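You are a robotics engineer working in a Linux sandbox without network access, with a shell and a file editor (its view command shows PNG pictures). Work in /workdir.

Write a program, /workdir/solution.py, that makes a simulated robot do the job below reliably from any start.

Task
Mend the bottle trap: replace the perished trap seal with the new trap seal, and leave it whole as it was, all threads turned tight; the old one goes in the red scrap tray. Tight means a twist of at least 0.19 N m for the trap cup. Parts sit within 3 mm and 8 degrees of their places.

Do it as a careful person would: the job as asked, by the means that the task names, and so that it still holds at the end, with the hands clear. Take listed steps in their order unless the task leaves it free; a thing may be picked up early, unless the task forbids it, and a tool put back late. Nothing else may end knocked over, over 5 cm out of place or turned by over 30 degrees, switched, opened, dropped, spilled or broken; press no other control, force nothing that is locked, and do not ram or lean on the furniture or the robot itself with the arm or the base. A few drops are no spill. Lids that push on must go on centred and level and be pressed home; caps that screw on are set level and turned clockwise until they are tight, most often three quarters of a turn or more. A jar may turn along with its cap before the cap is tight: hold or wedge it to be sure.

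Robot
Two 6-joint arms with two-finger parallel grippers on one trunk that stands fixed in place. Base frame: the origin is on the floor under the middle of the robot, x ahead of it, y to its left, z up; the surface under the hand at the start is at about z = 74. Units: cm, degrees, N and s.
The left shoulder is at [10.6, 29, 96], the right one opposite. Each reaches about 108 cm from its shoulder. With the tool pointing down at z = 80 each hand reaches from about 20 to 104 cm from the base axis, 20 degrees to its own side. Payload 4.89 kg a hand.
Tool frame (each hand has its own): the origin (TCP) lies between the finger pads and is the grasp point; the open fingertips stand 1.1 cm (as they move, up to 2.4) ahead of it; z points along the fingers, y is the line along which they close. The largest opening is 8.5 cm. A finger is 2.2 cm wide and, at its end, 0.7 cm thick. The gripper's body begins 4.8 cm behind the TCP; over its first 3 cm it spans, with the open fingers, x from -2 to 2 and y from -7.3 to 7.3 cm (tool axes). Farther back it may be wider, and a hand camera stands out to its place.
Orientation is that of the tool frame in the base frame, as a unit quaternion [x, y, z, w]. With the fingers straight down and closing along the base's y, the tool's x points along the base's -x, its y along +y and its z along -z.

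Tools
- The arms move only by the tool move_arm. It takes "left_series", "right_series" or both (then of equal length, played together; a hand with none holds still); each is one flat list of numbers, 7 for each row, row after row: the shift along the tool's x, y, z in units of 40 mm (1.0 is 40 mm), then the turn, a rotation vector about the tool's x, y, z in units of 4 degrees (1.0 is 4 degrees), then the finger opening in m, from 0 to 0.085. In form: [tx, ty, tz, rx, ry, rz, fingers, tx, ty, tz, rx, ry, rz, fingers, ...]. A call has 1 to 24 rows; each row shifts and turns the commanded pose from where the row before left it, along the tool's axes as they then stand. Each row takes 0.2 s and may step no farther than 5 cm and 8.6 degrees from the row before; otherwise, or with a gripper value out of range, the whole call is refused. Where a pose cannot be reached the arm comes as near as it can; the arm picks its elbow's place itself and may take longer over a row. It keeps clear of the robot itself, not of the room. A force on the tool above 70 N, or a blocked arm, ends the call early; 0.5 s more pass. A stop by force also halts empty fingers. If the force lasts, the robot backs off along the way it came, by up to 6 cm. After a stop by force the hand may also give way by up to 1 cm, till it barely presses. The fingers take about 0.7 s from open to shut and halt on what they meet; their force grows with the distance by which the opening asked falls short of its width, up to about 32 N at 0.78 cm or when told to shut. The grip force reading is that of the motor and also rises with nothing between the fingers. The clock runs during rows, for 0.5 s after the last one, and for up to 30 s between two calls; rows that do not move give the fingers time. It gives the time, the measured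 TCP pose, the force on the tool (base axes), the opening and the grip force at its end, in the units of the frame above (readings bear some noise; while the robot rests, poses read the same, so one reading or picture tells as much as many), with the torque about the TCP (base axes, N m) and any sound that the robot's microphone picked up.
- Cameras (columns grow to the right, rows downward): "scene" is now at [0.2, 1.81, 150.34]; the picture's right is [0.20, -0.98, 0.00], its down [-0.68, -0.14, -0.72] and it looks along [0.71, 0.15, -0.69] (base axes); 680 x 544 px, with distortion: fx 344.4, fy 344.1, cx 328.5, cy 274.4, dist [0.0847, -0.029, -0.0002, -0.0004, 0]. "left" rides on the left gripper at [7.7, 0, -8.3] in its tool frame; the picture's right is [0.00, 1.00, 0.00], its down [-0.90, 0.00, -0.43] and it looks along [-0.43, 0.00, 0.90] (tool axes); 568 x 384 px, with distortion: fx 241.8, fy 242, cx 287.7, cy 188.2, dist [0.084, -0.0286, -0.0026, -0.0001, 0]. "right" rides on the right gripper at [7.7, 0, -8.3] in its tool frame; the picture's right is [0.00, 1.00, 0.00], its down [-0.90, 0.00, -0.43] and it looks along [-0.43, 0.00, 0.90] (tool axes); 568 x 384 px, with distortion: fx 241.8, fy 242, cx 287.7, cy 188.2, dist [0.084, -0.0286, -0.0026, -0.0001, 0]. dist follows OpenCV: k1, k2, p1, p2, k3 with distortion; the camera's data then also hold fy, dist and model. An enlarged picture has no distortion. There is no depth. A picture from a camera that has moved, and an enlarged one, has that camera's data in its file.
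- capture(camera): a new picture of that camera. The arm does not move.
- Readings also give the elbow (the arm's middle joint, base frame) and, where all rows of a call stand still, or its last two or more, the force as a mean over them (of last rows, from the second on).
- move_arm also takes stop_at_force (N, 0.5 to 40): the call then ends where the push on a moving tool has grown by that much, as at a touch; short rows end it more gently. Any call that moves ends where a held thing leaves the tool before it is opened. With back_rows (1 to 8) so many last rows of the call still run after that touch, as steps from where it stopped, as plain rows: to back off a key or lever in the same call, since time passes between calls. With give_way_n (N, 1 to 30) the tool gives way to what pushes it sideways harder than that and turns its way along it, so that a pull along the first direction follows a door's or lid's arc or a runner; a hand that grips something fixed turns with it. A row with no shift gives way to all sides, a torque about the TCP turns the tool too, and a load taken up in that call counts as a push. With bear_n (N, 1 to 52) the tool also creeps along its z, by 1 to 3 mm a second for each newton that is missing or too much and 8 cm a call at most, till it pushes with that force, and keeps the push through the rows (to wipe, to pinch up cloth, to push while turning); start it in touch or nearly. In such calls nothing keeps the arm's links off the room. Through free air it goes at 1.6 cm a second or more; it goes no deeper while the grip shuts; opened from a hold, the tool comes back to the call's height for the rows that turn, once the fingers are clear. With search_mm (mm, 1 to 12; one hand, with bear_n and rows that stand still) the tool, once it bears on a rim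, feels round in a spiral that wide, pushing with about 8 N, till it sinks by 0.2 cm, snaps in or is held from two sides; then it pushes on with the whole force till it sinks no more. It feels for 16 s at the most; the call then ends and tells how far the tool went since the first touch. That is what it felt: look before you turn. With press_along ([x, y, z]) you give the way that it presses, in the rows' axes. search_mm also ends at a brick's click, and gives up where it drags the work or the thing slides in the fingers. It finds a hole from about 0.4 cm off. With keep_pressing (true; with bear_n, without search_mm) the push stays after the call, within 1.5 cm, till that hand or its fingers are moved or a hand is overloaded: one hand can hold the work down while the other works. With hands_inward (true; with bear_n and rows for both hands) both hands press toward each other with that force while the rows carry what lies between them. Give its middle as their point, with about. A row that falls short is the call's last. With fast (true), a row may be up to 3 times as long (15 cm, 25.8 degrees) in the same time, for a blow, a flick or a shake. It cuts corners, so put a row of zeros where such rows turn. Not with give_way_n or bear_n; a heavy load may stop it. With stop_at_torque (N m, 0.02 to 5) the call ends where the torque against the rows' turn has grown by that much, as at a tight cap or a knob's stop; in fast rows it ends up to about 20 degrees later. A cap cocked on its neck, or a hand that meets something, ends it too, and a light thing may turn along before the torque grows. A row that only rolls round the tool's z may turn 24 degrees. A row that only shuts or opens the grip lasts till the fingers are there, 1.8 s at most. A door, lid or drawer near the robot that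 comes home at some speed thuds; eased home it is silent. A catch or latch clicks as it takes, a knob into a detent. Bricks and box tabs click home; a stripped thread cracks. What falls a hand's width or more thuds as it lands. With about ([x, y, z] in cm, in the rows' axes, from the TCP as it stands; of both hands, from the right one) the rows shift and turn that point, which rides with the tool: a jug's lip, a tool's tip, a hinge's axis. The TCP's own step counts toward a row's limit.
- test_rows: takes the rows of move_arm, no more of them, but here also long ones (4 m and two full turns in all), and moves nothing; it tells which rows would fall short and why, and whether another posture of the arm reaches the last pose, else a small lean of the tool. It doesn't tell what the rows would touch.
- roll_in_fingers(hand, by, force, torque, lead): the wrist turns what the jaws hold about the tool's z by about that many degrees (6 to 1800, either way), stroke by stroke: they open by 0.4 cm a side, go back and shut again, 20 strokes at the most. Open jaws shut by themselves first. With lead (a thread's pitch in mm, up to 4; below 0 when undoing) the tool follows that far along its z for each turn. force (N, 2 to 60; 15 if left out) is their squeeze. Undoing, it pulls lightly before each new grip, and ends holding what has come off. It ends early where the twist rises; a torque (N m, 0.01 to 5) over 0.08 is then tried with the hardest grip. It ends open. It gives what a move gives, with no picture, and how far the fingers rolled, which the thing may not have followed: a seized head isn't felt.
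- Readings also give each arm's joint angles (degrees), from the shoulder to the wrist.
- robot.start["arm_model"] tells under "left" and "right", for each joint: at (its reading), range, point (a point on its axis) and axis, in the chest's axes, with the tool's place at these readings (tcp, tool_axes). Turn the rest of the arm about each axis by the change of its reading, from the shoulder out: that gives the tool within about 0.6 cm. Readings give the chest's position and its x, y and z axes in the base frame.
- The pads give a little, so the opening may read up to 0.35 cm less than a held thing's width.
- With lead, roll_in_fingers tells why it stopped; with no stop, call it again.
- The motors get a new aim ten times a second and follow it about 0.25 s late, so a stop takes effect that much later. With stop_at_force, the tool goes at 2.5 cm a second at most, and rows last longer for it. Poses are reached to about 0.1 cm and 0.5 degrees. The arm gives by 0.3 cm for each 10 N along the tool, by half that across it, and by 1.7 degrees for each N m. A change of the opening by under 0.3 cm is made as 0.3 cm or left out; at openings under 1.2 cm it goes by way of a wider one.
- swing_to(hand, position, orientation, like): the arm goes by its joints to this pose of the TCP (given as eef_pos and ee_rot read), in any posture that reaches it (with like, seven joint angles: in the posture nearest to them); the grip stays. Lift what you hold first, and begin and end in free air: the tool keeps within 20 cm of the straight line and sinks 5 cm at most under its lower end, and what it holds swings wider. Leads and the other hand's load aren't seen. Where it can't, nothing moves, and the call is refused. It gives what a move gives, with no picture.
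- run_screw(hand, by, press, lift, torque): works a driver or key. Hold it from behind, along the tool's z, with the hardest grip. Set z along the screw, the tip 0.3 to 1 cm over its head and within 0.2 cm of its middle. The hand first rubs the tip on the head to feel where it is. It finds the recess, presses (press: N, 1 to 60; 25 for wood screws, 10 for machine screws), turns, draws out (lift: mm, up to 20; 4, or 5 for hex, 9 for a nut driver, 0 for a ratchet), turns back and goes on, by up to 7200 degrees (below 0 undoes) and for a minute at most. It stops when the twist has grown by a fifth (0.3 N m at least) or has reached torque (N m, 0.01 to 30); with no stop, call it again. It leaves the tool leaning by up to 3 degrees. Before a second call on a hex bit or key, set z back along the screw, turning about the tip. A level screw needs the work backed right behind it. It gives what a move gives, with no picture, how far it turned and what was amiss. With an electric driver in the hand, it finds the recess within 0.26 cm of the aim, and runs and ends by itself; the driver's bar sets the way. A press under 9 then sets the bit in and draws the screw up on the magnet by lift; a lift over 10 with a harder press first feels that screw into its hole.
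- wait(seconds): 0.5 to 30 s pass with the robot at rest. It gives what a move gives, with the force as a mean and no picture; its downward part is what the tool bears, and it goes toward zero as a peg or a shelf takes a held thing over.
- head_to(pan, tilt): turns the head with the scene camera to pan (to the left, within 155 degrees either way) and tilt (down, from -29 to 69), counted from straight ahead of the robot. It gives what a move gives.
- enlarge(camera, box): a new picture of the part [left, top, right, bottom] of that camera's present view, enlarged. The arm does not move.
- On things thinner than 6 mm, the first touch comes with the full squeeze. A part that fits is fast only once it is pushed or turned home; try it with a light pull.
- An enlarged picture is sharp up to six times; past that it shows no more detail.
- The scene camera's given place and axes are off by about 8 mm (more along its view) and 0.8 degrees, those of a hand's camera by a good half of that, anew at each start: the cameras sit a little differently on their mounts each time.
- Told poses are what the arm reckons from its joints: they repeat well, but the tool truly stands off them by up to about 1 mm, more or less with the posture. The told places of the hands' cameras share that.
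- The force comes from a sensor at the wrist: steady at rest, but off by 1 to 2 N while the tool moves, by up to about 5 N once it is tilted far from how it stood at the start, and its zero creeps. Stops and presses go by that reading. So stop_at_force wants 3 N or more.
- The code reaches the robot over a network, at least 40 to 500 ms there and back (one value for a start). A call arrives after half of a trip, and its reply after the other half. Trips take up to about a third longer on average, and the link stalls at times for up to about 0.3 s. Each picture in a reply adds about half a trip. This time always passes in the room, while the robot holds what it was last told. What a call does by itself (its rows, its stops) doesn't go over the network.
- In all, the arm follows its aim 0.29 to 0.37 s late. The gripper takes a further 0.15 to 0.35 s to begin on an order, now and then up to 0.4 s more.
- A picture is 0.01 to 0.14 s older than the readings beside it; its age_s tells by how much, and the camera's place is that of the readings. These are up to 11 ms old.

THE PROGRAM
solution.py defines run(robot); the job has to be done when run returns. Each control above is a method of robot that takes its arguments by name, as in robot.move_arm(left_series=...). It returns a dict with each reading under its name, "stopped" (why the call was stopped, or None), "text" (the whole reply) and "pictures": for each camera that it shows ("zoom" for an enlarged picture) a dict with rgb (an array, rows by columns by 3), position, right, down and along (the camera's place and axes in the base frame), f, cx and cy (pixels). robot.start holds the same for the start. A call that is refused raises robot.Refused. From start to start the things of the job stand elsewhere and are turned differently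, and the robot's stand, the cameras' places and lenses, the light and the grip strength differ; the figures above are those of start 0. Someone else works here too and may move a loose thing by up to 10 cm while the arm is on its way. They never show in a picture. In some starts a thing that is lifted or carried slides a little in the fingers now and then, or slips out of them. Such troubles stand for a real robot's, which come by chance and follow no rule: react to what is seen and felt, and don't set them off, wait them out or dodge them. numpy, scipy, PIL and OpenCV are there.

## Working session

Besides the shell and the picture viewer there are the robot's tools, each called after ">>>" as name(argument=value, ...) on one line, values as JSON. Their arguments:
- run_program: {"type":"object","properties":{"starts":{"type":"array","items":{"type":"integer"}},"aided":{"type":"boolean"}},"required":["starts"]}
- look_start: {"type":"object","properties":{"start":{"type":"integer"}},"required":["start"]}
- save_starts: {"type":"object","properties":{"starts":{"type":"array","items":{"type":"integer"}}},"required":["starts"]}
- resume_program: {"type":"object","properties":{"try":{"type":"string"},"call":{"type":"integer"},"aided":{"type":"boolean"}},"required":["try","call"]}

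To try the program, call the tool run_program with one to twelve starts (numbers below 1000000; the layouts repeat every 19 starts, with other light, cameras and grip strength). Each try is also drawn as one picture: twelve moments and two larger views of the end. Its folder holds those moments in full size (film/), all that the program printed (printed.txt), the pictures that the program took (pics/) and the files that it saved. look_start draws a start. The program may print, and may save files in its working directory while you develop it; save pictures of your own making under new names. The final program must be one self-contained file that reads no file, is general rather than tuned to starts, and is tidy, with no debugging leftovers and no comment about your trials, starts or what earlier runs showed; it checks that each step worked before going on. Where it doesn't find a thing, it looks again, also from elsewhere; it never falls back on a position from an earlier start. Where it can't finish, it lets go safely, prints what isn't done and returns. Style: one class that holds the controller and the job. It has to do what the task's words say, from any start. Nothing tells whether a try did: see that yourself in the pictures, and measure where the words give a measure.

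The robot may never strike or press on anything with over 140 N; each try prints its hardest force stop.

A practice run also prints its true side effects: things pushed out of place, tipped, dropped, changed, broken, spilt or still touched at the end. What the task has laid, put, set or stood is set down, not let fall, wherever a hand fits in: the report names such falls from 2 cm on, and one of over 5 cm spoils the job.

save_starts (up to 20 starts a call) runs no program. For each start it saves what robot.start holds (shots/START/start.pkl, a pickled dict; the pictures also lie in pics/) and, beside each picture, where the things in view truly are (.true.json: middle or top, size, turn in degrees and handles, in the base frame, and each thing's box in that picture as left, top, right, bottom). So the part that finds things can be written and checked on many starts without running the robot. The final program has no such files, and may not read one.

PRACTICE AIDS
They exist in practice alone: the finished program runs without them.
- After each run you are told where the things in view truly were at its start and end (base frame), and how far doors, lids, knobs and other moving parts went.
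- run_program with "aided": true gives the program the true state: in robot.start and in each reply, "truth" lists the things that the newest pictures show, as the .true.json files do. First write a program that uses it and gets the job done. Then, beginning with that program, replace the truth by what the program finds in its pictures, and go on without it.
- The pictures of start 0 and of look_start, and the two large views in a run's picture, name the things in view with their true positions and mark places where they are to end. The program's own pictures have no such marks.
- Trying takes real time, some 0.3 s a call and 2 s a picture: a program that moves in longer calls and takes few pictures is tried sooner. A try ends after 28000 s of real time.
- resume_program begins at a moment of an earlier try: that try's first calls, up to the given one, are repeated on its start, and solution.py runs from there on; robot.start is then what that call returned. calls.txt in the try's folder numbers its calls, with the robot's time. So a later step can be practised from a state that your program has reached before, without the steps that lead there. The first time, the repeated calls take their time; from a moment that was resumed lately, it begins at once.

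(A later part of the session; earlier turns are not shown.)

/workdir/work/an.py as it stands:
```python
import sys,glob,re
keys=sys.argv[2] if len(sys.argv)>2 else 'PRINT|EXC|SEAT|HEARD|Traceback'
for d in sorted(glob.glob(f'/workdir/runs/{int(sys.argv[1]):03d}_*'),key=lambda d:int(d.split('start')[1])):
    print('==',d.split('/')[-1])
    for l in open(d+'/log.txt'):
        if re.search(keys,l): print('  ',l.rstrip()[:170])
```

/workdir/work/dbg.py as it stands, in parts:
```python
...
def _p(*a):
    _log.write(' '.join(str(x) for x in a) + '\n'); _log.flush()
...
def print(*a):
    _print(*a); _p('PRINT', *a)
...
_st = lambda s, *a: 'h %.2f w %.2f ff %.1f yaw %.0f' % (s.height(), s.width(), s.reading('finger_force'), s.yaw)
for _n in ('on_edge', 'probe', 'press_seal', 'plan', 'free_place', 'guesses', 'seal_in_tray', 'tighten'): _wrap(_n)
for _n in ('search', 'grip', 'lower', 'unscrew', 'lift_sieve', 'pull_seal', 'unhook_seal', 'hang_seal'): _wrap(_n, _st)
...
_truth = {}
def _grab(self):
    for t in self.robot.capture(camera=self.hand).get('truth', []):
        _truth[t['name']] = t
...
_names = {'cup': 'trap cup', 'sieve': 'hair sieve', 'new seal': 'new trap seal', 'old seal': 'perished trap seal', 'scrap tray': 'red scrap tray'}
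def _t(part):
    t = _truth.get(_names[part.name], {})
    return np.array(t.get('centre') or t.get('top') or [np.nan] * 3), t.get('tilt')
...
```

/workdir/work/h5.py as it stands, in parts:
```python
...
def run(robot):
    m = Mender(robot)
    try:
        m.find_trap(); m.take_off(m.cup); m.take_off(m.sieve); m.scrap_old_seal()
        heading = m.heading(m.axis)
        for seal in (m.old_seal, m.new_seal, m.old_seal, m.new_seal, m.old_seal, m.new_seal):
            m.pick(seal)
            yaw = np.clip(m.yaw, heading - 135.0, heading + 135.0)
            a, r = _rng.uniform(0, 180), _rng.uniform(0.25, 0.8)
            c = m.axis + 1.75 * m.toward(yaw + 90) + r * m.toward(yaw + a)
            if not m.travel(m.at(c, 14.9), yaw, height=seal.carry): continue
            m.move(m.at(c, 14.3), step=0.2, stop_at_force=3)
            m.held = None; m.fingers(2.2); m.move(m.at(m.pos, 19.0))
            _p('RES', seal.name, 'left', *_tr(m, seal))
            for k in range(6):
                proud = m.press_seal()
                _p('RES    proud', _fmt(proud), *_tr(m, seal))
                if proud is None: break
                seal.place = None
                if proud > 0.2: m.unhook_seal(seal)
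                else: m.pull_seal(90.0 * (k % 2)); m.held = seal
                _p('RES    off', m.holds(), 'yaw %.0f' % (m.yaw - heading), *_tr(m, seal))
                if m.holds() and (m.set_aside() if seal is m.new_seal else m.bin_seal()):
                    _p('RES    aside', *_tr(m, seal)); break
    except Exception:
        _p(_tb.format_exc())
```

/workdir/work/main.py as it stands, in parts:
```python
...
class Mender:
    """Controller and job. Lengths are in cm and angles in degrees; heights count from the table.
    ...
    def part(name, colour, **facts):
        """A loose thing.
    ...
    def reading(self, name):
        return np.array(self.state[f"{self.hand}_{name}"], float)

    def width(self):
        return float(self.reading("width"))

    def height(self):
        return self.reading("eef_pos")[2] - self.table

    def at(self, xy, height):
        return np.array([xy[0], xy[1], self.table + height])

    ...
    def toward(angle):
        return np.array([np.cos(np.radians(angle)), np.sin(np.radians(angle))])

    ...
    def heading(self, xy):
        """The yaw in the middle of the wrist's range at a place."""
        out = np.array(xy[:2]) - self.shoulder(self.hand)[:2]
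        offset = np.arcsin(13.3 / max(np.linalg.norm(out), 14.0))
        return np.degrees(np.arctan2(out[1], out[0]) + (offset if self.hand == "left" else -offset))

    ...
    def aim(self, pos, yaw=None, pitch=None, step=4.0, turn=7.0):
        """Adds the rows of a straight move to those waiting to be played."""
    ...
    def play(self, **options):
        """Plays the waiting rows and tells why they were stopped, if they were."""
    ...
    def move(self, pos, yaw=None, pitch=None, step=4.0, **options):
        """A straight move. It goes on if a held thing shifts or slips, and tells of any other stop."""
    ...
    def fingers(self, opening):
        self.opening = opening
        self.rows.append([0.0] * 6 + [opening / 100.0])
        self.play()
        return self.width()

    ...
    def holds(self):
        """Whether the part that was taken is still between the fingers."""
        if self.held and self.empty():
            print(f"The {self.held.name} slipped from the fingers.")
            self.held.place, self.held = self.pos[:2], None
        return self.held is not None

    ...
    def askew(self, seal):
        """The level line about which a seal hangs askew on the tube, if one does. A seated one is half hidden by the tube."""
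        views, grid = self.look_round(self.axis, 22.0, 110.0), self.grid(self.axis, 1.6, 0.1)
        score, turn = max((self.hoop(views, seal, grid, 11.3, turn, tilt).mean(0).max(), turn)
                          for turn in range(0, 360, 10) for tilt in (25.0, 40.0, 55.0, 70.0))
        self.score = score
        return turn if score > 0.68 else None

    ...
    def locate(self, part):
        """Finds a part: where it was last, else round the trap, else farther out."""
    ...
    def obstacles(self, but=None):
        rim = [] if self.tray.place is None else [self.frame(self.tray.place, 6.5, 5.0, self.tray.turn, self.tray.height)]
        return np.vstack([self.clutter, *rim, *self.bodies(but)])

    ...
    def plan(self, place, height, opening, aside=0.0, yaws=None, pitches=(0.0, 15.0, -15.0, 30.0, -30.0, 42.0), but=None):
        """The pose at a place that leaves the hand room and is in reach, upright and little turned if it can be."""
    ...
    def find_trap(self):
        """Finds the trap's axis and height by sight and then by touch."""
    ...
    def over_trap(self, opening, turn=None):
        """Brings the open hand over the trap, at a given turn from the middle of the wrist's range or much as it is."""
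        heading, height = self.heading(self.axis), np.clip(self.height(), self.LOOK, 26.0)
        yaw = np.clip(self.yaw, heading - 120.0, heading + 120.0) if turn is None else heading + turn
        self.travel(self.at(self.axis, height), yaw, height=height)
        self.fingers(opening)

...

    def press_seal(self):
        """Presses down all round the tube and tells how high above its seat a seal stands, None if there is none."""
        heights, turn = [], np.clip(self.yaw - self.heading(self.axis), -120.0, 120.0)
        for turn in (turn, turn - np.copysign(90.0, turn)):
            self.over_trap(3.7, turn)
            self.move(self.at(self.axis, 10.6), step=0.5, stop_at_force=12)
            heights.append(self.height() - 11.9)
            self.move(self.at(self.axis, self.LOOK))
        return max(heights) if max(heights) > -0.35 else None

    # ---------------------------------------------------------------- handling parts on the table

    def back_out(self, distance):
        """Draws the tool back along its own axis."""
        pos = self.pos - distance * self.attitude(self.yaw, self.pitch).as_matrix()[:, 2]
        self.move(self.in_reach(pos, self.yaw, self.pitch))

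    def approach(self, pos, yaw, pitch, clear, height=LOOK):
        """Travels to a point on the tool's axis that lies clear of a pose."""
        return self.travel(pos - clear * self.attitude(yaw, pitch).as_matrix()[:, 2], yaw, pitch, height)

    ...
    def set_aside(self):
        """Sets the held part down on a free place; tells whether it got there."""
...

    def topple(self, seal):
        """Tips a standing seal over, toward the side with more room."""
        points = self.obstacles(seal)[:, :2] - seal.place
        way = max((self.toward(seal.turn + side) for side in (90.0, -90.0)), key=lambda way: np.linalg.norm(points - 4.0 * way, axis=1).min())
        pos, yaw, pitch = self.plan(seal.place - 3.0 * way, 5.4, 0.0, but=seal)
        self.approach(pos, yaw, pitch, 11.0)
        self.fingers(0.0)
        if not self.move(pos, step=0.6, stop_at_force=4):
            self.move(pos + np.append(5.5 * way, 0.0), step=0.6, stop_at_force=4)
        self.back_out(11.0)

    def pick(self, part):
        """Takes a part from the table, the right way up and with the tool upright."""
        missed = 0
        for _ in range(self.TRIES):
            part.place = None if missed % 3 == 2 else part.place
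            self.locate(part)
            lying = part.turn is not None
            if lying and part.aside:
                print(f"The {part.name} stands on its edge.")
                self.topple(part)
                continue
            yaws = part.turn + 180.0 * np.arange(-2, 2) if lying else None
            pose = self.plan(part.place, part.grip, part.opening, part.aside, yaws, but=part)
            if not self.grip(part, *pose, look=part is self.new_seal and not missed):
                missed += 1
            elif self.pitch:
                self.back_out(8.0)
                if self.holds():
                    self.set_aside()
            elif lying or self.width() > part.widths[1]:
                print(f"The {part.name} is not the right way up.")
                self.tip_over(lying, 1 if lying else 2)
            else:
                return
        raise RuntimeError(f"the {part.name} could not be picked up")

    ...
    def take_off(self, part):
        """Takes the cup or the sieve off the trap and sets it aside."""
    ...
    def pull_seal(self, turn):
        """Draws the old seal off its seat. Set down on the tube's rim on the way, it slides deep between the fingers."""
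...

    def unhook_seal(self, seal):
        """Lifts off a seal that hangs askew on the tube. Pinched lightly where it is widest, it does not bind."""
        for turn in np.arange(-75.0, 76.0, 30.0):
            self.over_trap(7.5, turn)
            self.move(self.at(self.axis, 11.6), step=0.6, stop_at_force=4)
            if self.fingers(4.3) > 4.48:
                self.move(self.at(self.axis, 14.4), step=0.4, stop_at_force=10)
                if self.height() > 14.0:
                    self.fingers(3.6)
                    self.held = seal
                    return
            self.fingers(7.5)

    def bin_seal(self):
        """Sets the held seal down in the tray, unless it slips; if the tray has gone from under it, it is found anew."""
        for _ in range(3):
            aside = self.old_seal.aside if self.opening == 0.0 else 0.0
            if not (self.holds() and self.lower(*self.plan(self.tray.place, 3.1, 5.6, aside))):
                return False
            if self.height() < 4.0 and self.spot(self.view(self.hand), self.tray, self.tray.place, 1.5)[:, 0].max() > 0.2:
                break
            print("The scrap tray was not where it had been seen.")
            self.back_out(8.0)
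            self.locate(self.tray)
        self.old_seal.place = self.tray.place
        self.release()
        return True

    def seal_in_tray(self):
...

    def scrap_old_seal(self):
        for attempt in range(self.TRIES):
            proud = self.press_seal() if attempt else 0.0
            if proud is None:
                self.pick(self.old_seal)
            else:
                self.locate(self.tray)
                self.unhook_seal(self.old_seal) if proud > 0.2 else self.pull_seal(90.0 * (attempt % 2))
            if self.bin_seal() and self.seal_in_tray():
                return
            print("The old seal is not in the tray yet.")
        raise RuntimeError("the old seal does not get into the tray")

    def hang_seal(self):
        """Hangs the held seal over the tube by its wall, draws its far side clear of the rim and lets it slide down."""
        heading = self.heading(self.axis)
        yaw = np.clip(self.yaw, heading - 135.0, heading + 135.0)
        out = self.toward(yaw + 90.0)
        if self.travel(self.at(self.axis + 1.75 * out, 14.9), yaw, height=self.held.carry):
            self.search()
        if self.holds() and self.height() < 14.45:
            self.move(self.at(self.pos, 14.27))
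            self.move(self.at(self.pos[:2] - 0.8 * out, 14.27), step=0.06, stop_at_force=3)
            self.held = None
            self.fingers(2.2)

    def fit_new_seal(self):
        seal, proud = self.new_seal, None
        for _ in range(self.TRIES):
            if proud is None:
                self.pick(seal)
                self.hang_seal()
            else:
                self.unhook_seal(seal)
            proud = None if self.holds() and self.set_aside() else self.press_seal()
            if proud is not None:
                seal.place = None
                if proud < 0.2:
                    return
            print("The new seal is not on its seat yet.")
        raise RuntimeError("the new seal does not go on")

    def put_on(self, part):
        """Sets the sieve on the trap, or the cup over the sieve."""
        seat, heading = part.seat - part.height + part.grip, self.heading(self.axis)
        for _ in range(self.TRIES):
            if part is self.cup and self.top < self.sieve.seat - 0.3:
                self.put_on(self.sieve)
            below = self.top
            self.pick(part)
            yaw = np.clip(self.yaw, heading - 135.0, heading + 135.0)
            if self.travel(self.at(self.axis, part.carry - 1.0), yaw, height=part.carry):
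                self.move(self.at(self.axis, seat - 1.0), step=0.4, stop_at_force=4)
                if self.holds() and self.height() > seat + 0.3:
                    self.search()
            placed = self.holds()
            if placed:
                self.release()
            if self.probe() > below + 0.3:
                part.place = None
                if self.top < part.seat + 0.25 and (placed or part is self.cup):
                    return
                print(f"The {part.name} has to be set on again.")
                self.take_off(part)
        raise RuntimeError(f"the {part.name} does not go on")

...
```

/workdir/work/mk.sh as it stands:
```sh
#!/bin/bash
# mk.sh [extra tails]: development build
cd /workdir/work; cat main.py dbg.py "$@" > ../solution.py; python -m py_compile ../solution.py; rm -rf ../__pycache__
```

```bash
cd /workdir/work && python - <<'EOF'
s=open('main.py').read()
def rep(a,b):
    global s
    assert s.count(a)==1,(s.count(a),a)
    s=s.replace(a,b)
def between(a,b): return s[s.index(a):s.index(b)]
rep("        self.score = score\n","")
rep(between("    def press_seal(self","    # ---------------------------------------------------------------- handling parts"),'''    def press_seal(self):
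        """Presses down beside the tube and tells how high above its seat a seal stands, None if there is none."""
        self.over_trap(3.7)
        self.move(self.at(self.axis, 10.6), step=0.5, stop_at_force=12)
        proud = self.height() - 11.9
        self.move(self.at(self.axis, self.LOOK))
        return proud if proud > -0.35 else None

''')
rep(between("    def unhook_seal(self","    def bin_seal(self"),'''    def unhook_seal(self, seal, line):
        """Lifts off a seal that hangs askew on the tube. Pinched lightly along its level line, it does not bind."""
        self.over_trap(7.5, (line - self.heading(self.axis)) % 180.0 - 90.0)
        self.move(self.at(self.axis, 11.6), step=0.6, stop_at_force=4)
        self.fingers(4.2)
        self.move(self.at(self.axis, 14.4), step=0.4, stop_at_force=10)
        self.held = seal if self.height() > 14.0 else None
        self.fingers(3.6 if self.held else 7.5)

''')
rep(between("    def scrap_old_seal(self","    def hang_seal(self"),'''    def scrap_old_seal(self):
        seal = self.old_seal
        for attempt in range(self.TRIES):
            self.locate(self.tray)
            line = self.askew(seal) if attempt else None
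            if line is not None:
                self.unhook_seal(seal, line)
            elif attempt == 0 or self.press_seal() is not None:
                self.pull_seal(90.0 * (attempt % 2))
            else:
                self.pick(seal)
            if self.bin_seal() and self.seal_in_tray():
                return
            print("The old seal is not in the tray yet.")
        raise RuntimeError("the old seal does not get into the tray")

''')
rep(between("    def fit_new_seal(self","    def put_on(self"),'''    def fit_new_seal(self):
        """Hangs the new seal over the tube, sees that it has slid down level and presses it home."""
        seal, line = self.new_seal, None
        for _ in range(self.TRIES):
            if line is None:
                self.pick(seal)
                self.hang_seal()
            else:
                self.unhook_seal(seal, line)
            if self.holds() and self.set_aside():
                line = None
            elif (line := self.askew(seal)) is None and (proud := self.press_seal()) is not None:
                if proud < 0.2:
                    seal.place = None
                    return
                line = self.yaw
            print("The new seal is not on its seat yet.")
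        raise RuntimeError("the new seal does not go on")

''')
rep(between("    def topple(self","    def pick(self"),'''    def topple(self, seal, attempt):
        """Tips a standing seal over, or rolls it away from what it leans on; the ways with most room come first."""
        points = self.obstacles(seal)[:, :2] - seal.place

        def room(way):
            return min(4.0, *(np.linalg.norm(points - reach * way, axis=1).min() for reach in (-4.0, 3.0)))

        way = sorted((self.toward(seal.turn + side) for side in (90.0, -90.0, 0.0, 180.0)), key=room, reverse=True)[attempt % 4]
        pos, yaw, pitch = self.plan(seal.place - 4.0 * way, 5.4, 0.0, but=seal)
        self.approach(pos, yaw, pitch, 11.0)
        self.fingers(0.0)
        if not self.move(pos, step=0.6, stop_at_force=4):
            self.move(pos + np.append(6.5 * way, 0.0), step=0.6, stop_at_force=4)
        self.back_out(11.0)

''')
rep('''        missed = 0
        for _ in range(self.TRIES):
            part.place = None if missed''','''        missed = 0
        for attempt in range(self.TRIES):
            part.place = None if missed''')
rep("self.topple(part)","self.topple(part, attempt)")
open('main.py','w').write(s)
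EOF
sed -i "s/for _n in ('on_edge', /for _n in ('on_edge', 'askew', /" dbg.py
python - <<'EOF'
s=open('/workdir/work/h5.py').read()
a=s.index("                proud = m.press_seal()"); b=s.index("                _p('RES    off'")
s=s[:a]+'''                line = m.askew(seal)
                _p('RES    line', line)
                if line is not None: m.unhook_seal(seal, line)
                elif m.press_seal() is None: break
                else: m.pull_seal(90.0 * (k % 2)); m.held = seal
'''+s[b:]
open('/workdir/work/h5.py','w').write(s)
EOF
./mk.sh h5.py
```

```text
(no output)
```

>>> run_program(starts=[102,103,105,106,109,111,114,117], aided=true)

```text
start 102: the program ran to its end; ended at 708 s after 389 calls; force stops 0; side effects: hk seal old was dropped, not set down; picture: runs/061_start102/film.png
truly, at the start (base frame, cm): new trap seal middle [48.5, -1.4, 74.4], turned 109.0 degrees; trap cup middle [58.5, 0.0, 84.7], turned -90.0 degrees; red scrap tray top [61.5, -27.0, 74.4], turned -90.0 degrees; scrap tray middle [61.5, -27.0, 75.2], turned -90.0 degrees; leaflet middle [81.4, -13.5, 87.3], turned -96.0 degrees
truly, at the end (base frame, cm): new trap seal middle [49.0, 3.2, 74.4], turned -122.0 degrees; hair sieve middle [43.1, 12.8, 75.9], turned -93.0 degrees; trap cup middle [50.5, -13.8, 77.3], turned -76.0 degrees; perished trap seal middle [51.2, 10.7, 74.4], turned -16.0 degrees; red scrap tray top [61.2, -26.7, 74.4], turned -90.0 degrees; scrap tray middle [61.2, -26.7, 75.2], turned -90.0 degrees; leaflet middle [81.4, -13.5, 87.3], turned -96.0 degrees
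The new seal slipped from the fingers.
The old seal slipped from the fingers.
The old seal slipped from the fingers.
The old seal slipped from the fingers.
The old seal slipped from the fingers.
The new seal slipped from the fingers.

start 103: the program ran to its end; ended at 589 s after 333 calls; force stops 0; side effects: none; picture: runs/061_start103/film.png
truly, at the start (base frame, cm): new trap seal middle [59.8, 27.0, 74.4], turned -28.0 degrees; trap cup middle [63.5, 15.0, 84.7], turned -90.0 degrees; red scrap tray top [66.5, -12.0, 74.4], turned -90.0 degrees; scrap tray middle [66.5, -12.0, 75.2], turned -90.0 degrees
truly, at the end (base frame, cm): new trap seal middle [55.6, 28.9, 74.4], turned -15.0 degrees; hair sieve middle [71.5, 28.8, 75.9], turned -97.0 degrees; trap cup middle [48.5, 9.5, 77.3], turned -71.0 degrees; perished trap seal middle [66.8, -12.2, 74.8], turned 26.0 degrees; red scrap tray top [67.6, -12.7, 74.4], turned -87.0 degrees; leaflet middle [96.9, 27.1, 87.3], turned -92.0 degrees; scrap tray middle [67.6, -12.7, 75.2], turned -87.0 degrees

start 105: the program ran to its end; ended at 645 s after 361 calls; force stops 0; side effects: none; picture: runs/061_start105/film.png
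truly, at the start (base frame, cm): new trap seal middle [52.9, -8.2, 74.4], turned -108.0 degrees; trap cup middle [58.5, 5.0, 84.7], turned -90.0 degrees; red scrap tray top [61.5, -22.0, 74.4], turned -90.0 degrees; leaflet middle [78.9, 13.1, 87.3], turned -99.0 degrees; scrap tray middle [61.5, -22.0, 75.2], turned -90.0 degrees
truly, at the end (base frame, cm): new trap seal middle [50.4, -9.0, 74.4], turned -131.0 degrees; hair sieve middle [39.7, -1.7, 75.9], turned -100.0 degrees; trap cup middle [43.2, 10.8, 77.3], turned -81.0 degrees; perished trap seal middle [61.7, -22.2, 74.8], turned -113.0 degrees; red scrap tray top [62.4, -22.2, 74.4], turned -89.0 degrees; scrap tray middle [62.4, -22.2, 75.2], turned -89.0 degrees; leaflet middle [78.9, 13.1, 87.3], turned -99.0 degrees
The old seal slipped from the fingers.
The old seal is not in the tray yet.

start 106: the program ran to its end; ended at 477 s after 279 calls; force stops 0; side effects: hk seal old on the floor; hk seal old was dropped, not set down; picture: runs/061_start106/film.png
truly, at the start (base frame, cm): new trap seal middle [55.6, -12.9, 74.4], turned 86.0 degrees; trap cup middle [63.5, 0.0, 84.7], turned -90.0 degrees; red scrap tray top [66.5, -27.0, 74.4], turned -90.0 degrees; scrap tray middle [66.5, -27.0, 75.2], turned -90.0 degrees
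truly, at the end (base frame, cm): new trap seal middle [55.6, -12.9, 74.4], turned 86.0 degrees; hair sieve middle [44.7, -6.9, 75.9], turned -99.0 degrees; trap cup middle [48.5, 5.5, 77.3], turned -79.0 degrees; red scrap tray top [66.5, -27.0, 74.4], turned -90.0 degrees; leaflet middle [84.4, -2.9, 87.3], turned -90.0 degrees; scrap tray middle [66.5, -27.0, 75.2], turned -90.0 degrees
The old seal slipped from the fingers.
The old seal is not in the tray yet.
The old seal slipped from the fingers.
The old seal is not in the tray yet.
The old seal slipped from the fingers.
The old seal is not in the tray yet.

start 109: the program ran to its end; ended at 806 s after 470 calls; force stops 0; side effects: hk seal old was dropped, not set down; picture: runs/061_start109/film.png
truly, at the start (base frame, cm): new trap seal middle [82.8, 14.3, 74.4], turned 136.0 degrees; trap cup middle [68.5, 20.0, 84.7], turned -90.0 degrees; red scrap tray top [71.5, -7.0, 74.4], turned -90.0 degrees; scrap tray middle [71.5, -7.0, 75.2], turned -90.0 degrees
truly, at the end (base frame, cm): new trap seal middle [56.7, 30.6, 74.4], turned 17.0 degrees; hair sieve middle [71.2, 35.8, 75.9], turned -68.0 degrees; trap cup middle [53.5, 14.6, 77.3], turned -68.0 degrees; perished trap seal middle [57.4, 7.1, 74.4], turned -27.0 degrees; red scrap tray top [71.6, -7.1, 74.4], turned -90.0 degrees; scrap tray middle [71.6, -7.1, 75.2], turned -90.0 degrees; leaflet middle [100.7, 17.6, 87.3], turned -94.0 degrees
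The new seal slipped from the fingers.
The new seal was not where it had been seen.
The new seal was not where it had been seen.
The old seal slipped from the fingers.
The old seal slipped from the fingers.
The old seal slipped from the fingers.
The new seal slipped from the fingers.

start 111: the program ran to its end; ended at 783 s after 373 calls; force stops 0; side effects: none; picture: runs/061_start111/film.png
truly, at the start (base frame, cm): new trap seal middle [52.5, 6.8, 74.4], turned -164.0 degrees; trap cup middle [63.5, 5.0, 84.7], turned -90.0 degrees; red scrap tray top [66.5, -22.0, 74.4], turned -90.0 degrees; scrap tray middle [66.5, -22.0, 75.2], turned -90.0 degrees
truly, at the end (base frame, cm): new trap seal middle [43.6, 5.3, 74.4], turned -157.0 degrees; hair sieve middle [48.1, 17.9, 75.9], turned -102.0 degrees; trap cup middle [51.1, -5.2, 77.3], turned -67.0 degrees; perished trap seal middle [66.7, -22.1, 74.8], turned -85.0 degrees; red scrap tray top [66.7, -22.0, 74.4], turned -90.0 degrees; scrap tray middle [66.7, -22.0, 75.2], turned -90.0 degrees
The old seal was not where it had been seen.
The new seal slipped from the fingers.

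start 114: the program ran to its end; ended at 979 s after 509 calls; force stops 0; side effects: none; picture: runs/061_start114/film.png
truly, at the start (base frame, cm): new trap seal middle [79.0, 31.2, 74.4], turned 6.0 degrees; trap cup middle [78.5, 20.0, 84.7], turned -90.0 degrees; red scrap tray top [81.5, -7.0, 74.4], turned -90.0 degrees
truly, at the end (base frame, cm): new trap seal middle [75.7, 35.9, 74.4], turned -129.0 degrees; hair sieve middle [60.9, 47.5, 75.9], turned 134.0 degrees; trap cup middle [63.4, 14.7, 77.3], turned -66.0 degrees; perished trap seal middle [81.8, -7.1, 74.8], turned 110.0 degrees; red scrap tray top [81.2, -7.0, 74.4], turned -90.0 degrees; leaflet middle [105.2, 11.5, 87.3], turned -76.0 degrees; scrap tray middle [81.2, -7.0, 75.2], turned -90.0 degrees
The sieve slipped from the fingers.
The new seal slipped from the fingers.
The new seal slipped from the fingers.
The scrap tray was not where it had been seen.
The new seal slipped from the fingers.
The new seal slipped from the fingers.
The new seal stands on its edge.

start 117: the program ran to its end; ended at 600 s after 332 calls; force stops 0; side effects: none; picture: runs/061_start117/film.png
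truly, at the start (base frame, cm): new trap seal middle [78.6, -13.8, 74.4], turned 85.0 degrees; trap cup middle [78.5, 0.0, 84.7], turned -90.0 degrees; red scrap tray top [81.5, -27.0, 74.4], turned -90.0 degrees
truly, at the end (base frame, cm): new trap seal middle [70.5, -13.8, 74.4], turned 148.0 degrees; hair sieve middle [59.7, 6.8, 75.9], turned -79.0 degrees; trap cup middle [63.5, -5.5, 77.3], turned -72.0 degrees; perished trap seal middle [81.2, -27.3, 74.8], turned -165.0 degrees; red scrap tray top [82.3, -27.5, 74.4], turned -89.0 degrees; scrap tray middle [82.3, -27.5, 75.2], turned -89.0 degrees; leaflet middle [113.6, 1.1, 87.3], turned -79.0 degrees
The old seal slipped from the fingers.
The old seal is not in the tray yet.
The new seal slipped from the fingers.
```

```bash
cd /workdir && python work/an.py 61 "^RES|Error:" | cut -c4-90; grep -v "^ *spot" runs/061_start106/log.txt | sed -n 14,70p | cut -c1-170
```

```text
061_start102
RES old seal left [ 0.25  0.55 11.35] 45
RES    line 150
RES    off True yaw 33 [ 0.35  0.45 13.15] 42
RES    aside [  3.35 -26.95   0.75] 0
RES new seal left [ 0.25  0.65 11.35] 47
RES    line 160
RES    off True yaw 43 [ 0.25  1.15 10.95] 65
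RES    line 170
RES    off True yaw 53 [ 0.25  1.15 13.05] 66
RES    aside [-16.25  -0.45   0.35] 0
RES old seal left [-0.15 -0.05 11.45] 28
RES    line 240
RES    off True yaw -57 [-0.35  0.15 12.15] 24
RES    line 240
RES    off True yaw -57 [-0.55  0.25 12.45] 44
RES    line None
RES new seal left [ 0.35 -0.45 11.45] 37
RES    line 40
RES    off True yaw -77 [ 0.25 -0.35 13.45] 36
RES    aside [-16.05   0.05   0.35] 0
RES old seal left [-0.05  0.75 11.25] 54
RES    line 200
RES    off True yaw 83 [-0.45  1.05 10.95] 64
RES    line 210
RES    off False yaw -87 [-7.25 10.65  0.35] 0
RES    line None
061_start103
RES old seal left [ 0.14 -0.63 11.47] 46
RES    line 20
RES    off True yaw -57 [ 0.24 -0.53 13.27] 39
RES    aside [  3.34 -27.23   0.87] 0
RES new seal left [-0.36  0.57 11.57] 44
RES    line 220
RES    off True yaw -37 [-0.36  0.37 13.17] 41
RES    aside [-8.06 13.97  0.47] 0
RES old seal left [-0.06  0.17 11.57] 24
RES    line 210
RES    off True yaw -47 [-0.06  0.27 12.67] 21
RES    aside [  2.94 -27.03   0.87] 0
RES new seal left [-0.06 -0.03 11.47] 22
RES    line 260
RES    off True yaw 3 [-0.06 -0.03 12.97] 19
RES    aside [-12.16  10.27   0.47] 0
RES old seal left [ 0.24 -0.73 11.47] 48
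RES    line 30
RES    off True yaw -47 [ 0.34 -0.53 13.37] 43
RES    aside [  3.34 -27.23   0.87] 0
RES new seal left [-0.56  0.07 11.57] 41
RES    line 270
RES    off True yaw 13 [-0.46 -0.03 13.27] 40
RES    aside [-7.86 13.87  0.47] 0
061_start105
RES old seal left [-0.53  0.16 11.41] 42
RES    line 240
RES    off True yaw -61 [-0.43  0.36 13.21] 38
RES    aside [  2.87 -27.14   0.81] 0
RES new seal left [ 0.17 -0.54 11.41] 42
RES    line 20
RES    off True yaw 79 [ 0.17 -0.54 13.21] 42
RES    aside [ -8.03 -13.84   0.41] 0
RES old seal left [ 0.67 -0.04 11.51] 45
RES    line 90
RES    off True yaw -31 [ 0.57 -0.04 13.41] 45
RES    aside [  3.17 -27.24   0.81] 0
RES new seal left [ 0.17 -0.44 11.41] 37
RES    line 30
RES    off True yaw 89 [ 0.17 -0.34 13.31] 36
RES    aside [ -8.03 -13.94   0.41] 0
RES old seal left [ 0.17  0.56 11.41] 45
RES    line 170
RES    off True yaw 49 [ 0.07  0.56 13.31] 44
RES    aside [  3.17 -27.24   0.81] 0
RES new seal left [-0.03 -0.84 11.41] 46
RES    line 350
RES    off True yaw 49 [-0.13 -0.64 13.11] 45
RES    aside [ -8.13 -14.04   0.41] 0
061_start106
RuntimeError: the old seal is not to be seen
061_start109
RES old seal left [ 0.28  0.19 11.47] 33
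RES    line 110
RES    off True yaw 28 [ 0.38  0.09 13.27] 29
RES    aside [  2.98 -27.11   0.77] 0
RES new seal left [ 0.38  0.39 11.37] 43
RES    line 130
RES    off True yaw 48 [ 0.48  0.39 12.27] 45
RES    line None
RES old seal left [-0.22  0.69 11.37] 43
RES    line 190
RES    off True yaw -72 [-0.12  0.49 13.17] 43
RES    aside [  2.98 -27.01   0.77] 0
RES new seal left [-0.02 -0.01  9.17] 180
RES    line None
RES    off True yaw 0 [-0.02 -0.01 15.67] 180
RES    aside [-12.22  10.39   0.37] 180
RES old seal left [ 0.18 -0.21 11.47] 30
RES    line 30
RES    off True yaw -52 [ 0.18 -0.41 12.17] 25
RES    line 30
RES    off True yaw -52 [ 0.58 -1.11 10.97] 66
RES    line 30
RES    off False yaw -52 [-11.12 -12.91   0.37] 0
RES    line None
RES new seal left [ 0.48  0.39 11.37] 135
RES    line 120
RES    off True yaw 38 [ 0.58  0.39 12.17] 132
RES    line None
061_start111
RES old seal left [ 0.66  0.27 11.42] 47
RES    line 100
RES    off True yaw -19 [ 0.66  0.17 13.32] 48
RES    aside [  3.26 -27.23   0.82] 0
RES new seal left [-0.64  0.17 11.42] 45
RES    line 270
RES    off True yaw -29 [-0.64  0.07 13.12] 42
RES    aside [-20.64   0.37   0.42] 0
RES old seal left [-0.74  0.37 11.42] 49
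RES    line 240
RES    off True yaw -59 [-0.64  0.37 13.22] 48
RES    aside [  2.56 -27.03   0.82] 0
RES new seal left [ 0.06 -0.63 11.42] 48
RES    line 0
RES    off True yaw 61 [-0.04 -0.93 12.22] 58
RES    aside [-19.74   0.57   0.42] 0
RES old seal left [ 0.26  0.17 11.42] 30
RES    line 130
RES    off True yaw 11 [ 0.16  0.47 13.12] 25
RES    aside [  3.16 -27.03   0.82] 0
RES new seal left [-0.14 -0.63 11.32] 48
RES    line 340
RES    off True yaw 41 [-0.54 -1.13 11.02] 66
RES    line 340
RES    off True yaw 41 [-0.44 -1.03 12.92] 65
RES    aside [-19.94   0.37   0.42] 0
061_start114
RES old seal left [-0.58  0.08 11.45] 35
RES    line 270
RES    off True yaw 7 [-0.38 -0.02 13.35] 34
RES    aside [  3.52 -27.02   0.75] 0
RES new seal left [ 0.82 -0.22 11.25] 53
RES    line 70
RES    off True yaw -13 [ 1.22 -0.32 10.95] 67
RES    line 80
RES    off True yaw -3 [ 1.32 -0.22 10.95] 66
RES    line 80
RES    off True yaw -3 [ 1.32 -0.22 13.05] 65
RES    aside [-3.28 15.88  0.35] 0
RES old seal left [-0.58 -0.02 11.45] 42
RES    line 270
RES    off True yaw 7 [-0.88 -0.02 12.15] 55
RES    aside [  3.52 -26.42   0.75] 0
RES new seal left [-0.08 -0.32 11.45] 31
RES    line 320
RES    off True yaw 57 [-0.58 -0.52 11.35] 49
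RES    line 300
RES    off False yaw 37 [-20.08 -28.22   2.25] 90
RES    line None
RES old seal left [-0.78  0.08 11.35] 50
RES    line 270
RES    off True yaw 7 [-0.78  0.08 13.15] 49
RES    aside [  3.32 -27.12   0.75] 0
RES new seal left [-0.28 -0.32 11.45] 37
RES    line 320
RES    off True yaw 57 [-0.28 -0.32 13.05] 37
RES    aside [-2.78 15.88  0.35] 0
061_start117
RES old seal left [-0.2   0.39 11.56] 31
RES    line 190
RES    off True yaw 79 [-0.1   0.29 13.36] 29
RES    aside [  3.1  -27.11   0.76] 0
RES new seal left [ 0.4   0.49 11.46] 45
RES    line 150
RES    off True yaw 39 [ 0.3   0.49 13.16] 44
RES    aside [ -7.9  -13.91   0.36] 0
RES old seal left [ 0.3   0.79 11.36] 47
RES    line 170
RES    off True yaw 59 [ 0.1   0.59 13.06] 45
RES    aside [  3.4  -26.81   0.76] 0
RES old seal left [-0.5  -0.61 11.36] 43
RES    line 310
RES    off True yaw 19 [-0.4  -0.41 12.96] 39
RES    aside [  2.7  -27.31   0.76] 0
RES new seal left [ 0.   -0.51 11.46] 38
RES    line 0
RES    off True yaw 69 [ 0.   -0.41 13.16] 35
RES    aside [ -8.   -13.81   0.36] 0
 174.0 probe -> 11.79 
 183.2 sight scrap tray [ 66.3  -27.65] -> True [ 66.44 -27.29] 90 bias [0.36 0.05]
   ERR scrap tray [-0.06 -0.29] z 74.4 tilt None
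   STOP 198.4 stopped in row 2 (right hand): the held thing left the tool; the commanded pose is now the measured  3.33 at [ 0.1  -0.15 14.39]
 202.3 pull_seal 0.00 -> None h 16.46 w 3.57 ff 0.1 yaw 25
PRINT The old seal slipped from the fingers.
PRINT The old seal is not in the tray yet.
 215.7 sight scrap tray [ 66.44 -27.29] -> True [ 66.41 -27.29] 90 bias [0.34 0.01]
   ERR scrap tray [-0.09 -0.29] z 74.4 tilt None
 225.4 askew old seal -> 220 
   STOP 244.4 stopped in row 8 (right hand): the held thing left the tool; the commanded pose is now the measured  4.35 at [ 0.01  0.01 14.39]
 247.2 unhook_seal old seal 220 -> None h 14.43 w 4.53 ff 41.7 yaw -50
 247.2 plan [ 66.41 -27.29] 3.10 5.60 0.00 -> ([ 66.41 -27.29  77.09] -28.67 0.00) 
   STOP 248.3 stopped in row 3 (right hand): the held thing left the tool; the commanded pose is now the measured  3.48 at [ 0.02  0.05 16.52]
PRINT The old seal slipped from the fingers.
 252.7 lower [ 66.41 -27.29  77.09] -28.67 0.00 -> False h 25.98 w 3.48 ff 0.1 yaw -50
PRINT The old seal is not in the tray yet.
 262.3 sight scrap tray [ 66.41 -27.29] -> True [ 66.41 -27.26] 90 bias [0.31 0.04]
   ERR scrap tray [-0.09 -0.26] z 74.4 tilt None
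 272.1 askew old seal -> 220 
   STOP 288.0 stopped in row 1 (right hand): the held thing left the tool; the commanded pose is now the measured  3.45 at [ 0.03  0.04 14.35]
 288.0 unhook_seal old seal 220 -> None h 14.35 w 3.45 ff 2.2 yaw -50
 288.0 plan [ 66.41 -27.26] 3.10 5.60 0.00 -> ([ 66.41 -27.26  77.09] -28.65 0.00) 
   HEARD 291.6 ['heard: thud']
PRINT The old seal slipped from the fingers.
 296.4 lower [ 66.41 -27.26  77.09] -28.65 0.00 -> False h 26.04 w 3.63 ff 0.1 yaw -29
PRINT The old seal is not in the tray yet.
 306.6 sight scrap tray [ 66.41 -27.26] -> True [ 66.41 -27.29] 90 bias [0.34 0.02]
   ERR scrap tray [-0.09 -0.29] z 74.4 tilt None
 316.4 askew old seal -> None 
   empty 3.63 0.1
 326.5 press_seal -> None 
 335.7 on_edge views old seal [ 66.36 -27.24] -> None 
 335.7 sight old seal [ 66.36 -27.24] -> False [ 66.36 -27.24] None bias [0.34 0.02]
 355.4 guesses old seal views -> ([48.96  3.56] [65.71 -3.88] [ 64.38 -23.84] [ 72.14 -10.82]) 
 365.5 on_edge views old seal [48.96  3.56] -> None 
 365.5 sight old seal [48.96  3.56] -> False [ 66.36 -27.24] None bias [0.34 0.02]
 375.6 on_edge views old seal [65.71 -3.88] -> None 
 375.6 sight old seal [65.71 -3.88] -> False [ 66.36 -27.24] None bias [0.34 0.02]
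 385.9 on_edge views old seal [ 64.38 -23.84] -> None 
 385.9 sight old seal [ 64.38 -23.84] -> False [ 66.36 -27.24] None bias [0.34 0.02]
 395.8 on_edge views old seal [ 72.14 -10.82] -> None 
 395.8 sight old seal [ 72.14 -10.82] -> False [ 66.36 -27.24] None bias [0.34 0.02]
 433.8 guesses old seal views -> ([ 63.66 -22.6 ] [ 63.51 -32.88] [ 25.55 -18.04] [48.73  4.03]) 
 445.0 on_edge views old seal [ 63.66 -22.6 ] -> None 
 445.0 sight old seal [ 63.66 -22.6 ] -> False [ 66.36 -27.24] None bias [0.34 0.02]
 454.6 on_edge views old seal [ 63.51 -32.88] -> None 
 454.6 sight old seal [ 63.51 -32.88] -> False [ 66.36 -27.24] None bias [0.34 0.02]
 465.9 on_edge views old seal [ 25.55 -18.04] -> None 
 465.9 sight old seal [ 25.55 -18.04] -> False [ 66.36 -27.24] None bias [0.34 0.02]
 476.7 on_edge views old seal [48.73  4.03] -> None 
 476.7 sight old seal [48.73  4.03] -> False [ 66.36 -27.24] None bias [0.34 0.02]
Traceback (most recent call last):
  File "solution.py", line 1021, in run
    m.find_trap(); m.take_off(m.cup); m.take_off(m.sieve); m.scrap_old_seal()
                                                           ~~~~~~~~~~~~~~~~^^
  File "solution.py", line 800, in scrap_old_seal
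```

```bash
cd /workdir && cat work/h2.py; awk '$0 ~ / 1(8[3-9]|9[0-9])\./' runs/061_start106/calls.txt | cut -c1-140 | head -20; grep find_trap runs/061_start10[26]/log.txt | cut -c1-200;  grep -m1 "sight scrap" runs/061_start102/log.txt
```

```text
def run(robot):
    _p(robot.start['text'])
93 183.2 s move_arm
94 183.4 s capture
95 189.4 s move_arm
96 191.0 s move_arm
97 195.4 s move_arm
98 196.8 s move_arm
99 198.4 s move_arm
runs/061_start102/log.txt:  57.2 find_trap -> None right axis [58.45  0.05] table 74.05 clutter 1853 pipe [ 8.13 -8.13] tray [ 62.34 -27.6 ] seal [48.68 -1.9 ]
runs/061_start106/log.txt:  59.7 find_trap -> None right axis [63.49 -0.08] table 73.99 clutter 2092 pipe [ 6.6  -9.42] tray [ 66.3  -27.65] seal [ 55.23 -12.81]
runs/061_start106/log.txt:    m.find_trap(); m.take_off(m.cup); m.take_off(m.sieve); m.scrap_old_seal()
 177.4 sight scrap tray [ 62.34 -27.6 ] -> True [ 61.61 -27.01] 90 bias [-0.26 -0.19]
```

```bash
cd /workdir/work && python - <<'EOF'
s=open('main.py').read()
a=s.index("    def unhook_seal(self"); b=s.index("    def bin_seal(self")
s=s[:a]+'''    def unhook_seal(self, seal, line):
        """Lifts off a seal that hangs askew on the tube. Pinched along its level line, it does not bind."""
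        self.over_trap(7.5, (line - self.heading(self.axis)) % 180.0 - 90.0)
        self.move(self.at(self.axis, 11.05), step=0.6, stop_at_force=4)
        self.fingers(3.6)
        self.move(self.at(self.axis, seal.carry), step=0.5, stop_at_force=15)
        if self.height() > seal.carry - 0.5:
            self.held = seal
        else:
            self.fingers(7.5)

'''+s[b:]
open('main.py','w').write(s)
EOF
cat > h6.py <<'EOF'

# ---- old seal pull experiments
_rng = np.random.default_rng()
def _tr(m, seal):
    _truth.pop(_names[seal.name], None); _grab(m); p, t = _t(seal)
    return p - [*m.axis, m.table], t
def _z(m, seal):
    p, t = _tr(m, seal); return '%.2f(%s)' % (p[2] - m.height(), t)
def pull(m, v, turn):
    seal, note = m.old_seal, []
    m.over_trap(6.0, turn)
    m.move(m.at(m.axis, 11.05), step=1.0, stop_at_force=8)
    m.fingers({2: 4.1}.get(v, 3.5)); note += ['h%.2f' % m.height(), 'w%.2f' % m.width(), 'ff%.0f' % m.reading('finger_force'), _z(m, seal)]
    if v in (1, 2):
        m.move(m.at(m.axis, 12.6), step=4.6); note += ['up', _z(m, seal), 'F%.0f' % m.reading('force')[2]]
        m.move(m.at(m.axis, 11.2), step=0.12, stop_at_force=30); note += ['down h%.2f' % m.height(), _z(m, seal), 'F%.0f' % m.reading('force')[2]]
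        if v == 2: m.fingers(3.5)
    m.aim(m.at(m.axis, 15.5), step=4.6)
    m.aim(m.at(m.axis, 14.3))
    m.play(); note += ['pulled h%.2f' % m.height(), _z(m, seal)]
    m.move(m.at(m.axis, 12.9), step=0.4, stop_at_force=25)
    m.move(m.at(m.axis, seal.carry)); note += ['end', _z(m, seal)]
    m.held = seal
    return note
def run(robot):
    m = Mender(robot)
    try:
        m.find_trap(); m.take_off(m.cup); m.take_off(m.sieve)
        seal = m.old_seal
        for k in range(6):
            v = VARIANTS[k % len(VARIANTS)]
            note = pull(m, v, 0.0)
            held = m.holds()
            _p('RES V', v, held, *note)
            if held: m.set_aside()
            for a in range(6):
                line = m.askew(seal) if not held else None
                if line is not None:
                    m.unhook_seal(seal, line); held = m.holds(); _p('RES    unhook', held, _z(m, seal))
                    if held: m.set_aside()
                    continue
                if not held and m.press_seal() is not None: break
                m.pick(seal); m.hang_seal(); held = m.holds()
                if held: m.set_aside()
    except Exception:
        _p(_tb.format_exc())
VARIANTS = [1, 0, 2]
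EOF
./mk.sh h6.py
```

```text
(no output)
```

>>> run_program(starts=[102,105,106,114,117,148], aided=true)

```text
start 102: the program ran to its end; ended at 672 s after 354 calls; force stops 0; side effects: none; picture: runs/062_start102/film.png
truly, at the start (base frame, cm): new trap seal middle [48.5, -1.4, 74.4], turned 109.0 degrees; trap cup middle [58.5, 0.0, 84.7], turned -90.0 degrees; red scrap tray top [61.5, -27.0, 74.4], turned -90.0 degrees; scrap tray middle [61.5, -27.0, 75.2], turned -90.0 degrees; leaflet middle [81.4, -13.5, 87.3], turned -96.0 degrees
truly, at the end (base frame, cm): new trap seal middle [48.5, -1.4, 74.4], turned 109.0 degrees; hair sieve middle [43.2, 12.9, 75.9], turned -94.0 degrees; trap cup middle [50.4, -13.8, 77.3], turned -76.0 degrees; perished trap seal middle [58.5, -0.1, 83.2], turned -59.0 degrees; red scrap tray top [61.5, -27.0, 74.4], turned -90.0 degrees; leaflet middle [81.4, -13.5, 87.3], turned -96.0 degrees; scrap tray middle [61.5, -27.0, 75.2], turned -90.0 degrees
The old seal slipped from the fingers.
The old seal slipped from the fingers.

start 105: the program ran to its end; ended at 656 s after 356 calls; force stops 0; side effects: none; picture: runs/062_start105/film.png
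truly, at the start (base frame, cm): new trap seal middle [52.9, -8.2, 74.4], turned -108.0 degrees; trap cup middle [58.5, 5.0, 84.7], turned -90.0 degrees; red scrap tray top [61.5, -22.0, 74.4], turned -90.0 degrees; leaflet middle [78.9, 13.1, 87.3], turned -99.0 degrees; scrap tray middle [61.5, -22.0, 75.2], turned -90.0 degrees
truly, at the end (base frame, cm): new trap seal middle [52.9, -8.2, 74.4], turned -108.0 degrees; hair sieve middle [39.7, -1.7, 75.9], turned -97.0 degrees; trap cup middle [43.3, 10.7, 77.3], turned -81.0 degrees; perished trap seal middle [58.5, 5.1, 83.2], turned 2.0 degrees; red scrap tray top [61.5, -22.0, 74.4], turned -90.0 degrees; leaflet middle [78.9, 13.1, 87.3], turned -99.0 degrees; scrap tray middle [61.5, -22.0, 75.2], turned -90.0 degrees
The old seal slipped from the fingers.
The old seal slipped from the fingers.
The old seal slipped from the fingers.

start 106: the program ran to its end; ended at 638 s after 334 calls; force stops 0; side effects: none; picture: runs/062_start106/film.png
truly, at the start (base frame, cm): new trap seal middle [55.6, -12.9, 74.4], turned 86.0 degrees; trap cup middle [63.5, 0.0, 84.7], turned -90.0 degrees; red scrap tray top [66.5, -27.0, 74.4], turned -90.0 degrees; scrap tray middle [66.5, -27.0, 75.2], turned -90.0 degrees
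truly, at the end (base frame, cm): new trap seal middle [55.6, -12.9, 74.4], turned 86.0 degrees; hair sieve middle [44.7, -6.9, 75.9], turned -99.0 degrees; trap cup middle [48.5, 5.4, 77.3], turned -78.0 degrees; perished trap seal middle [63.6, 0.1, 83.2], turned -119.0 degrees; red scrap tray top [66.5, -27.0, 74.4], turned -90.0 degrees; leaflet middle [84.4, -2.9, 87.3], turned -90.0 degrees; scrap tray middle [66.5, -27.0, 75.2], turned -90.0 degrees
The old seal slipped from the fingers.

start 114: the program ran to its end; ended at 976 s after 464 calls; force stops 0; side effects: none; picture: runs/062_start114/film.png
truly, at the start (base frame, cm): new trap seal middle [79.0, 31.2, 74.4], turned 6.0 degrees; trap cup middle [78.5, 20.0, 84.7], turned -90.0 degrees; red scrap tray top [81.5, -7.0, 74.4], turned -90.0 degrees
truly, at the end (base frame, cm): new trap seal middle [79.0, 31.2, 74.4], turned 6.0 degrees; hair sieve middle [66.3, 30.2, 75.9], turned -85.0 degrees; trap cup middle [63.5, 14.4, 77.3], turned -57.0 degrees; perished trap seal middle [78.4, 20.0, 83.2], turned -179.0 degrees; red scrap tray top [81.5, -7.0, 74.4], turned -90.0 degrees; leaflet middle [105.2, 11.5, 87.3], turned -76.0 degrees; scrap tray middle [81.5, -7.0, 75.2], turned -90.0 degrees
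The cup slipped from the fingers.
The old seal slipped from the fingers.
The old seal slipped from the fingers.
The old seal slipped from the fingers.
The old seal slipped from the fingers.

start 117: the program ran to its end; ended at 670 s after 364 calls; force stops 0; side effects: none; picture: runs/062_start117/film.png
truly, at the start (base frame, cm): new trap seal middle [78.6, -13.8, 74.4], turned 85.0 degrees; trap cup middle [78.5, 0.0, 84.7], turned -90.0 degrees; red scrap tray top [81.5, -27.0, 74.4], turned -90.0 degrees
truly, at the end (base frame, cm): new trap seal middle [78.6, -13.8, 74.4], turned 85.0 degrees; hair sieve middle [59.7, 6.9, 75.9], turned -76.0 degrees; trap cup middle [63.5, -5.4, 77.3], turned -71.0 degrees; perished trap seal middle [78.5, 0.1, 83.2], turned -176.0 degrees; red scrap tray top [81.5, -27.0, 74.4], turned -90.0 degrees; scrap tray middle [81.5, -27.0, 75.2], turned -90.0 degrees; leaflet middle [113.6, 1.1, 87.3], turned -79.0 degrees
The old seal slipped from the fingers.
The old seal slipped from the fingers.
The old seal slipped from the fingers.

start 148: the program ran to its end; ended at 901 s after 433 calls; force stops 0; side effects: none; picture: runs/062_start148/film.png
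truly, at the start (base frame, cm): new trap seal middle [64.0, -8.1, 74.4], turned -121.0 degrees; trap cup middle [68.5, 5.0, 84.7], turned -90.0 degrees; red scrap tray top [71.5, -22.0, 74.4], turned -90.0 degrees; scrap tray middle [71.5, -22.0, 75.2], turned -90.0 degrees
truly, at the end (base frame, cm): new trap seal middle [63.8, -8.7, 74.4], turned -118.0 degrees; hair sieve middle [49.8, -1.9, 75.9], turned -97.0 degrees; trap cup middle [53.5, 10.4, 77.3], turned -86.0 degrees; perished trap seal middle [68.5, 5.0, 83.2], turned -134.0 degrees; red scrap tray top [71.5, -22.0, 74.4], turned -90.0 degrees; leaflet middle [97.4, 11.0, 87.3], turned -85.0 degrees; scrap tray middle [71.5, -22.0, 75.2], turned -90.0 degrees
The old seal slipped from the fingers.
The old seal slipped from the fingers.
The old seal slipped from the fingers.
The old seal slipped from the fingers.
The old seal stands on its edge.
```

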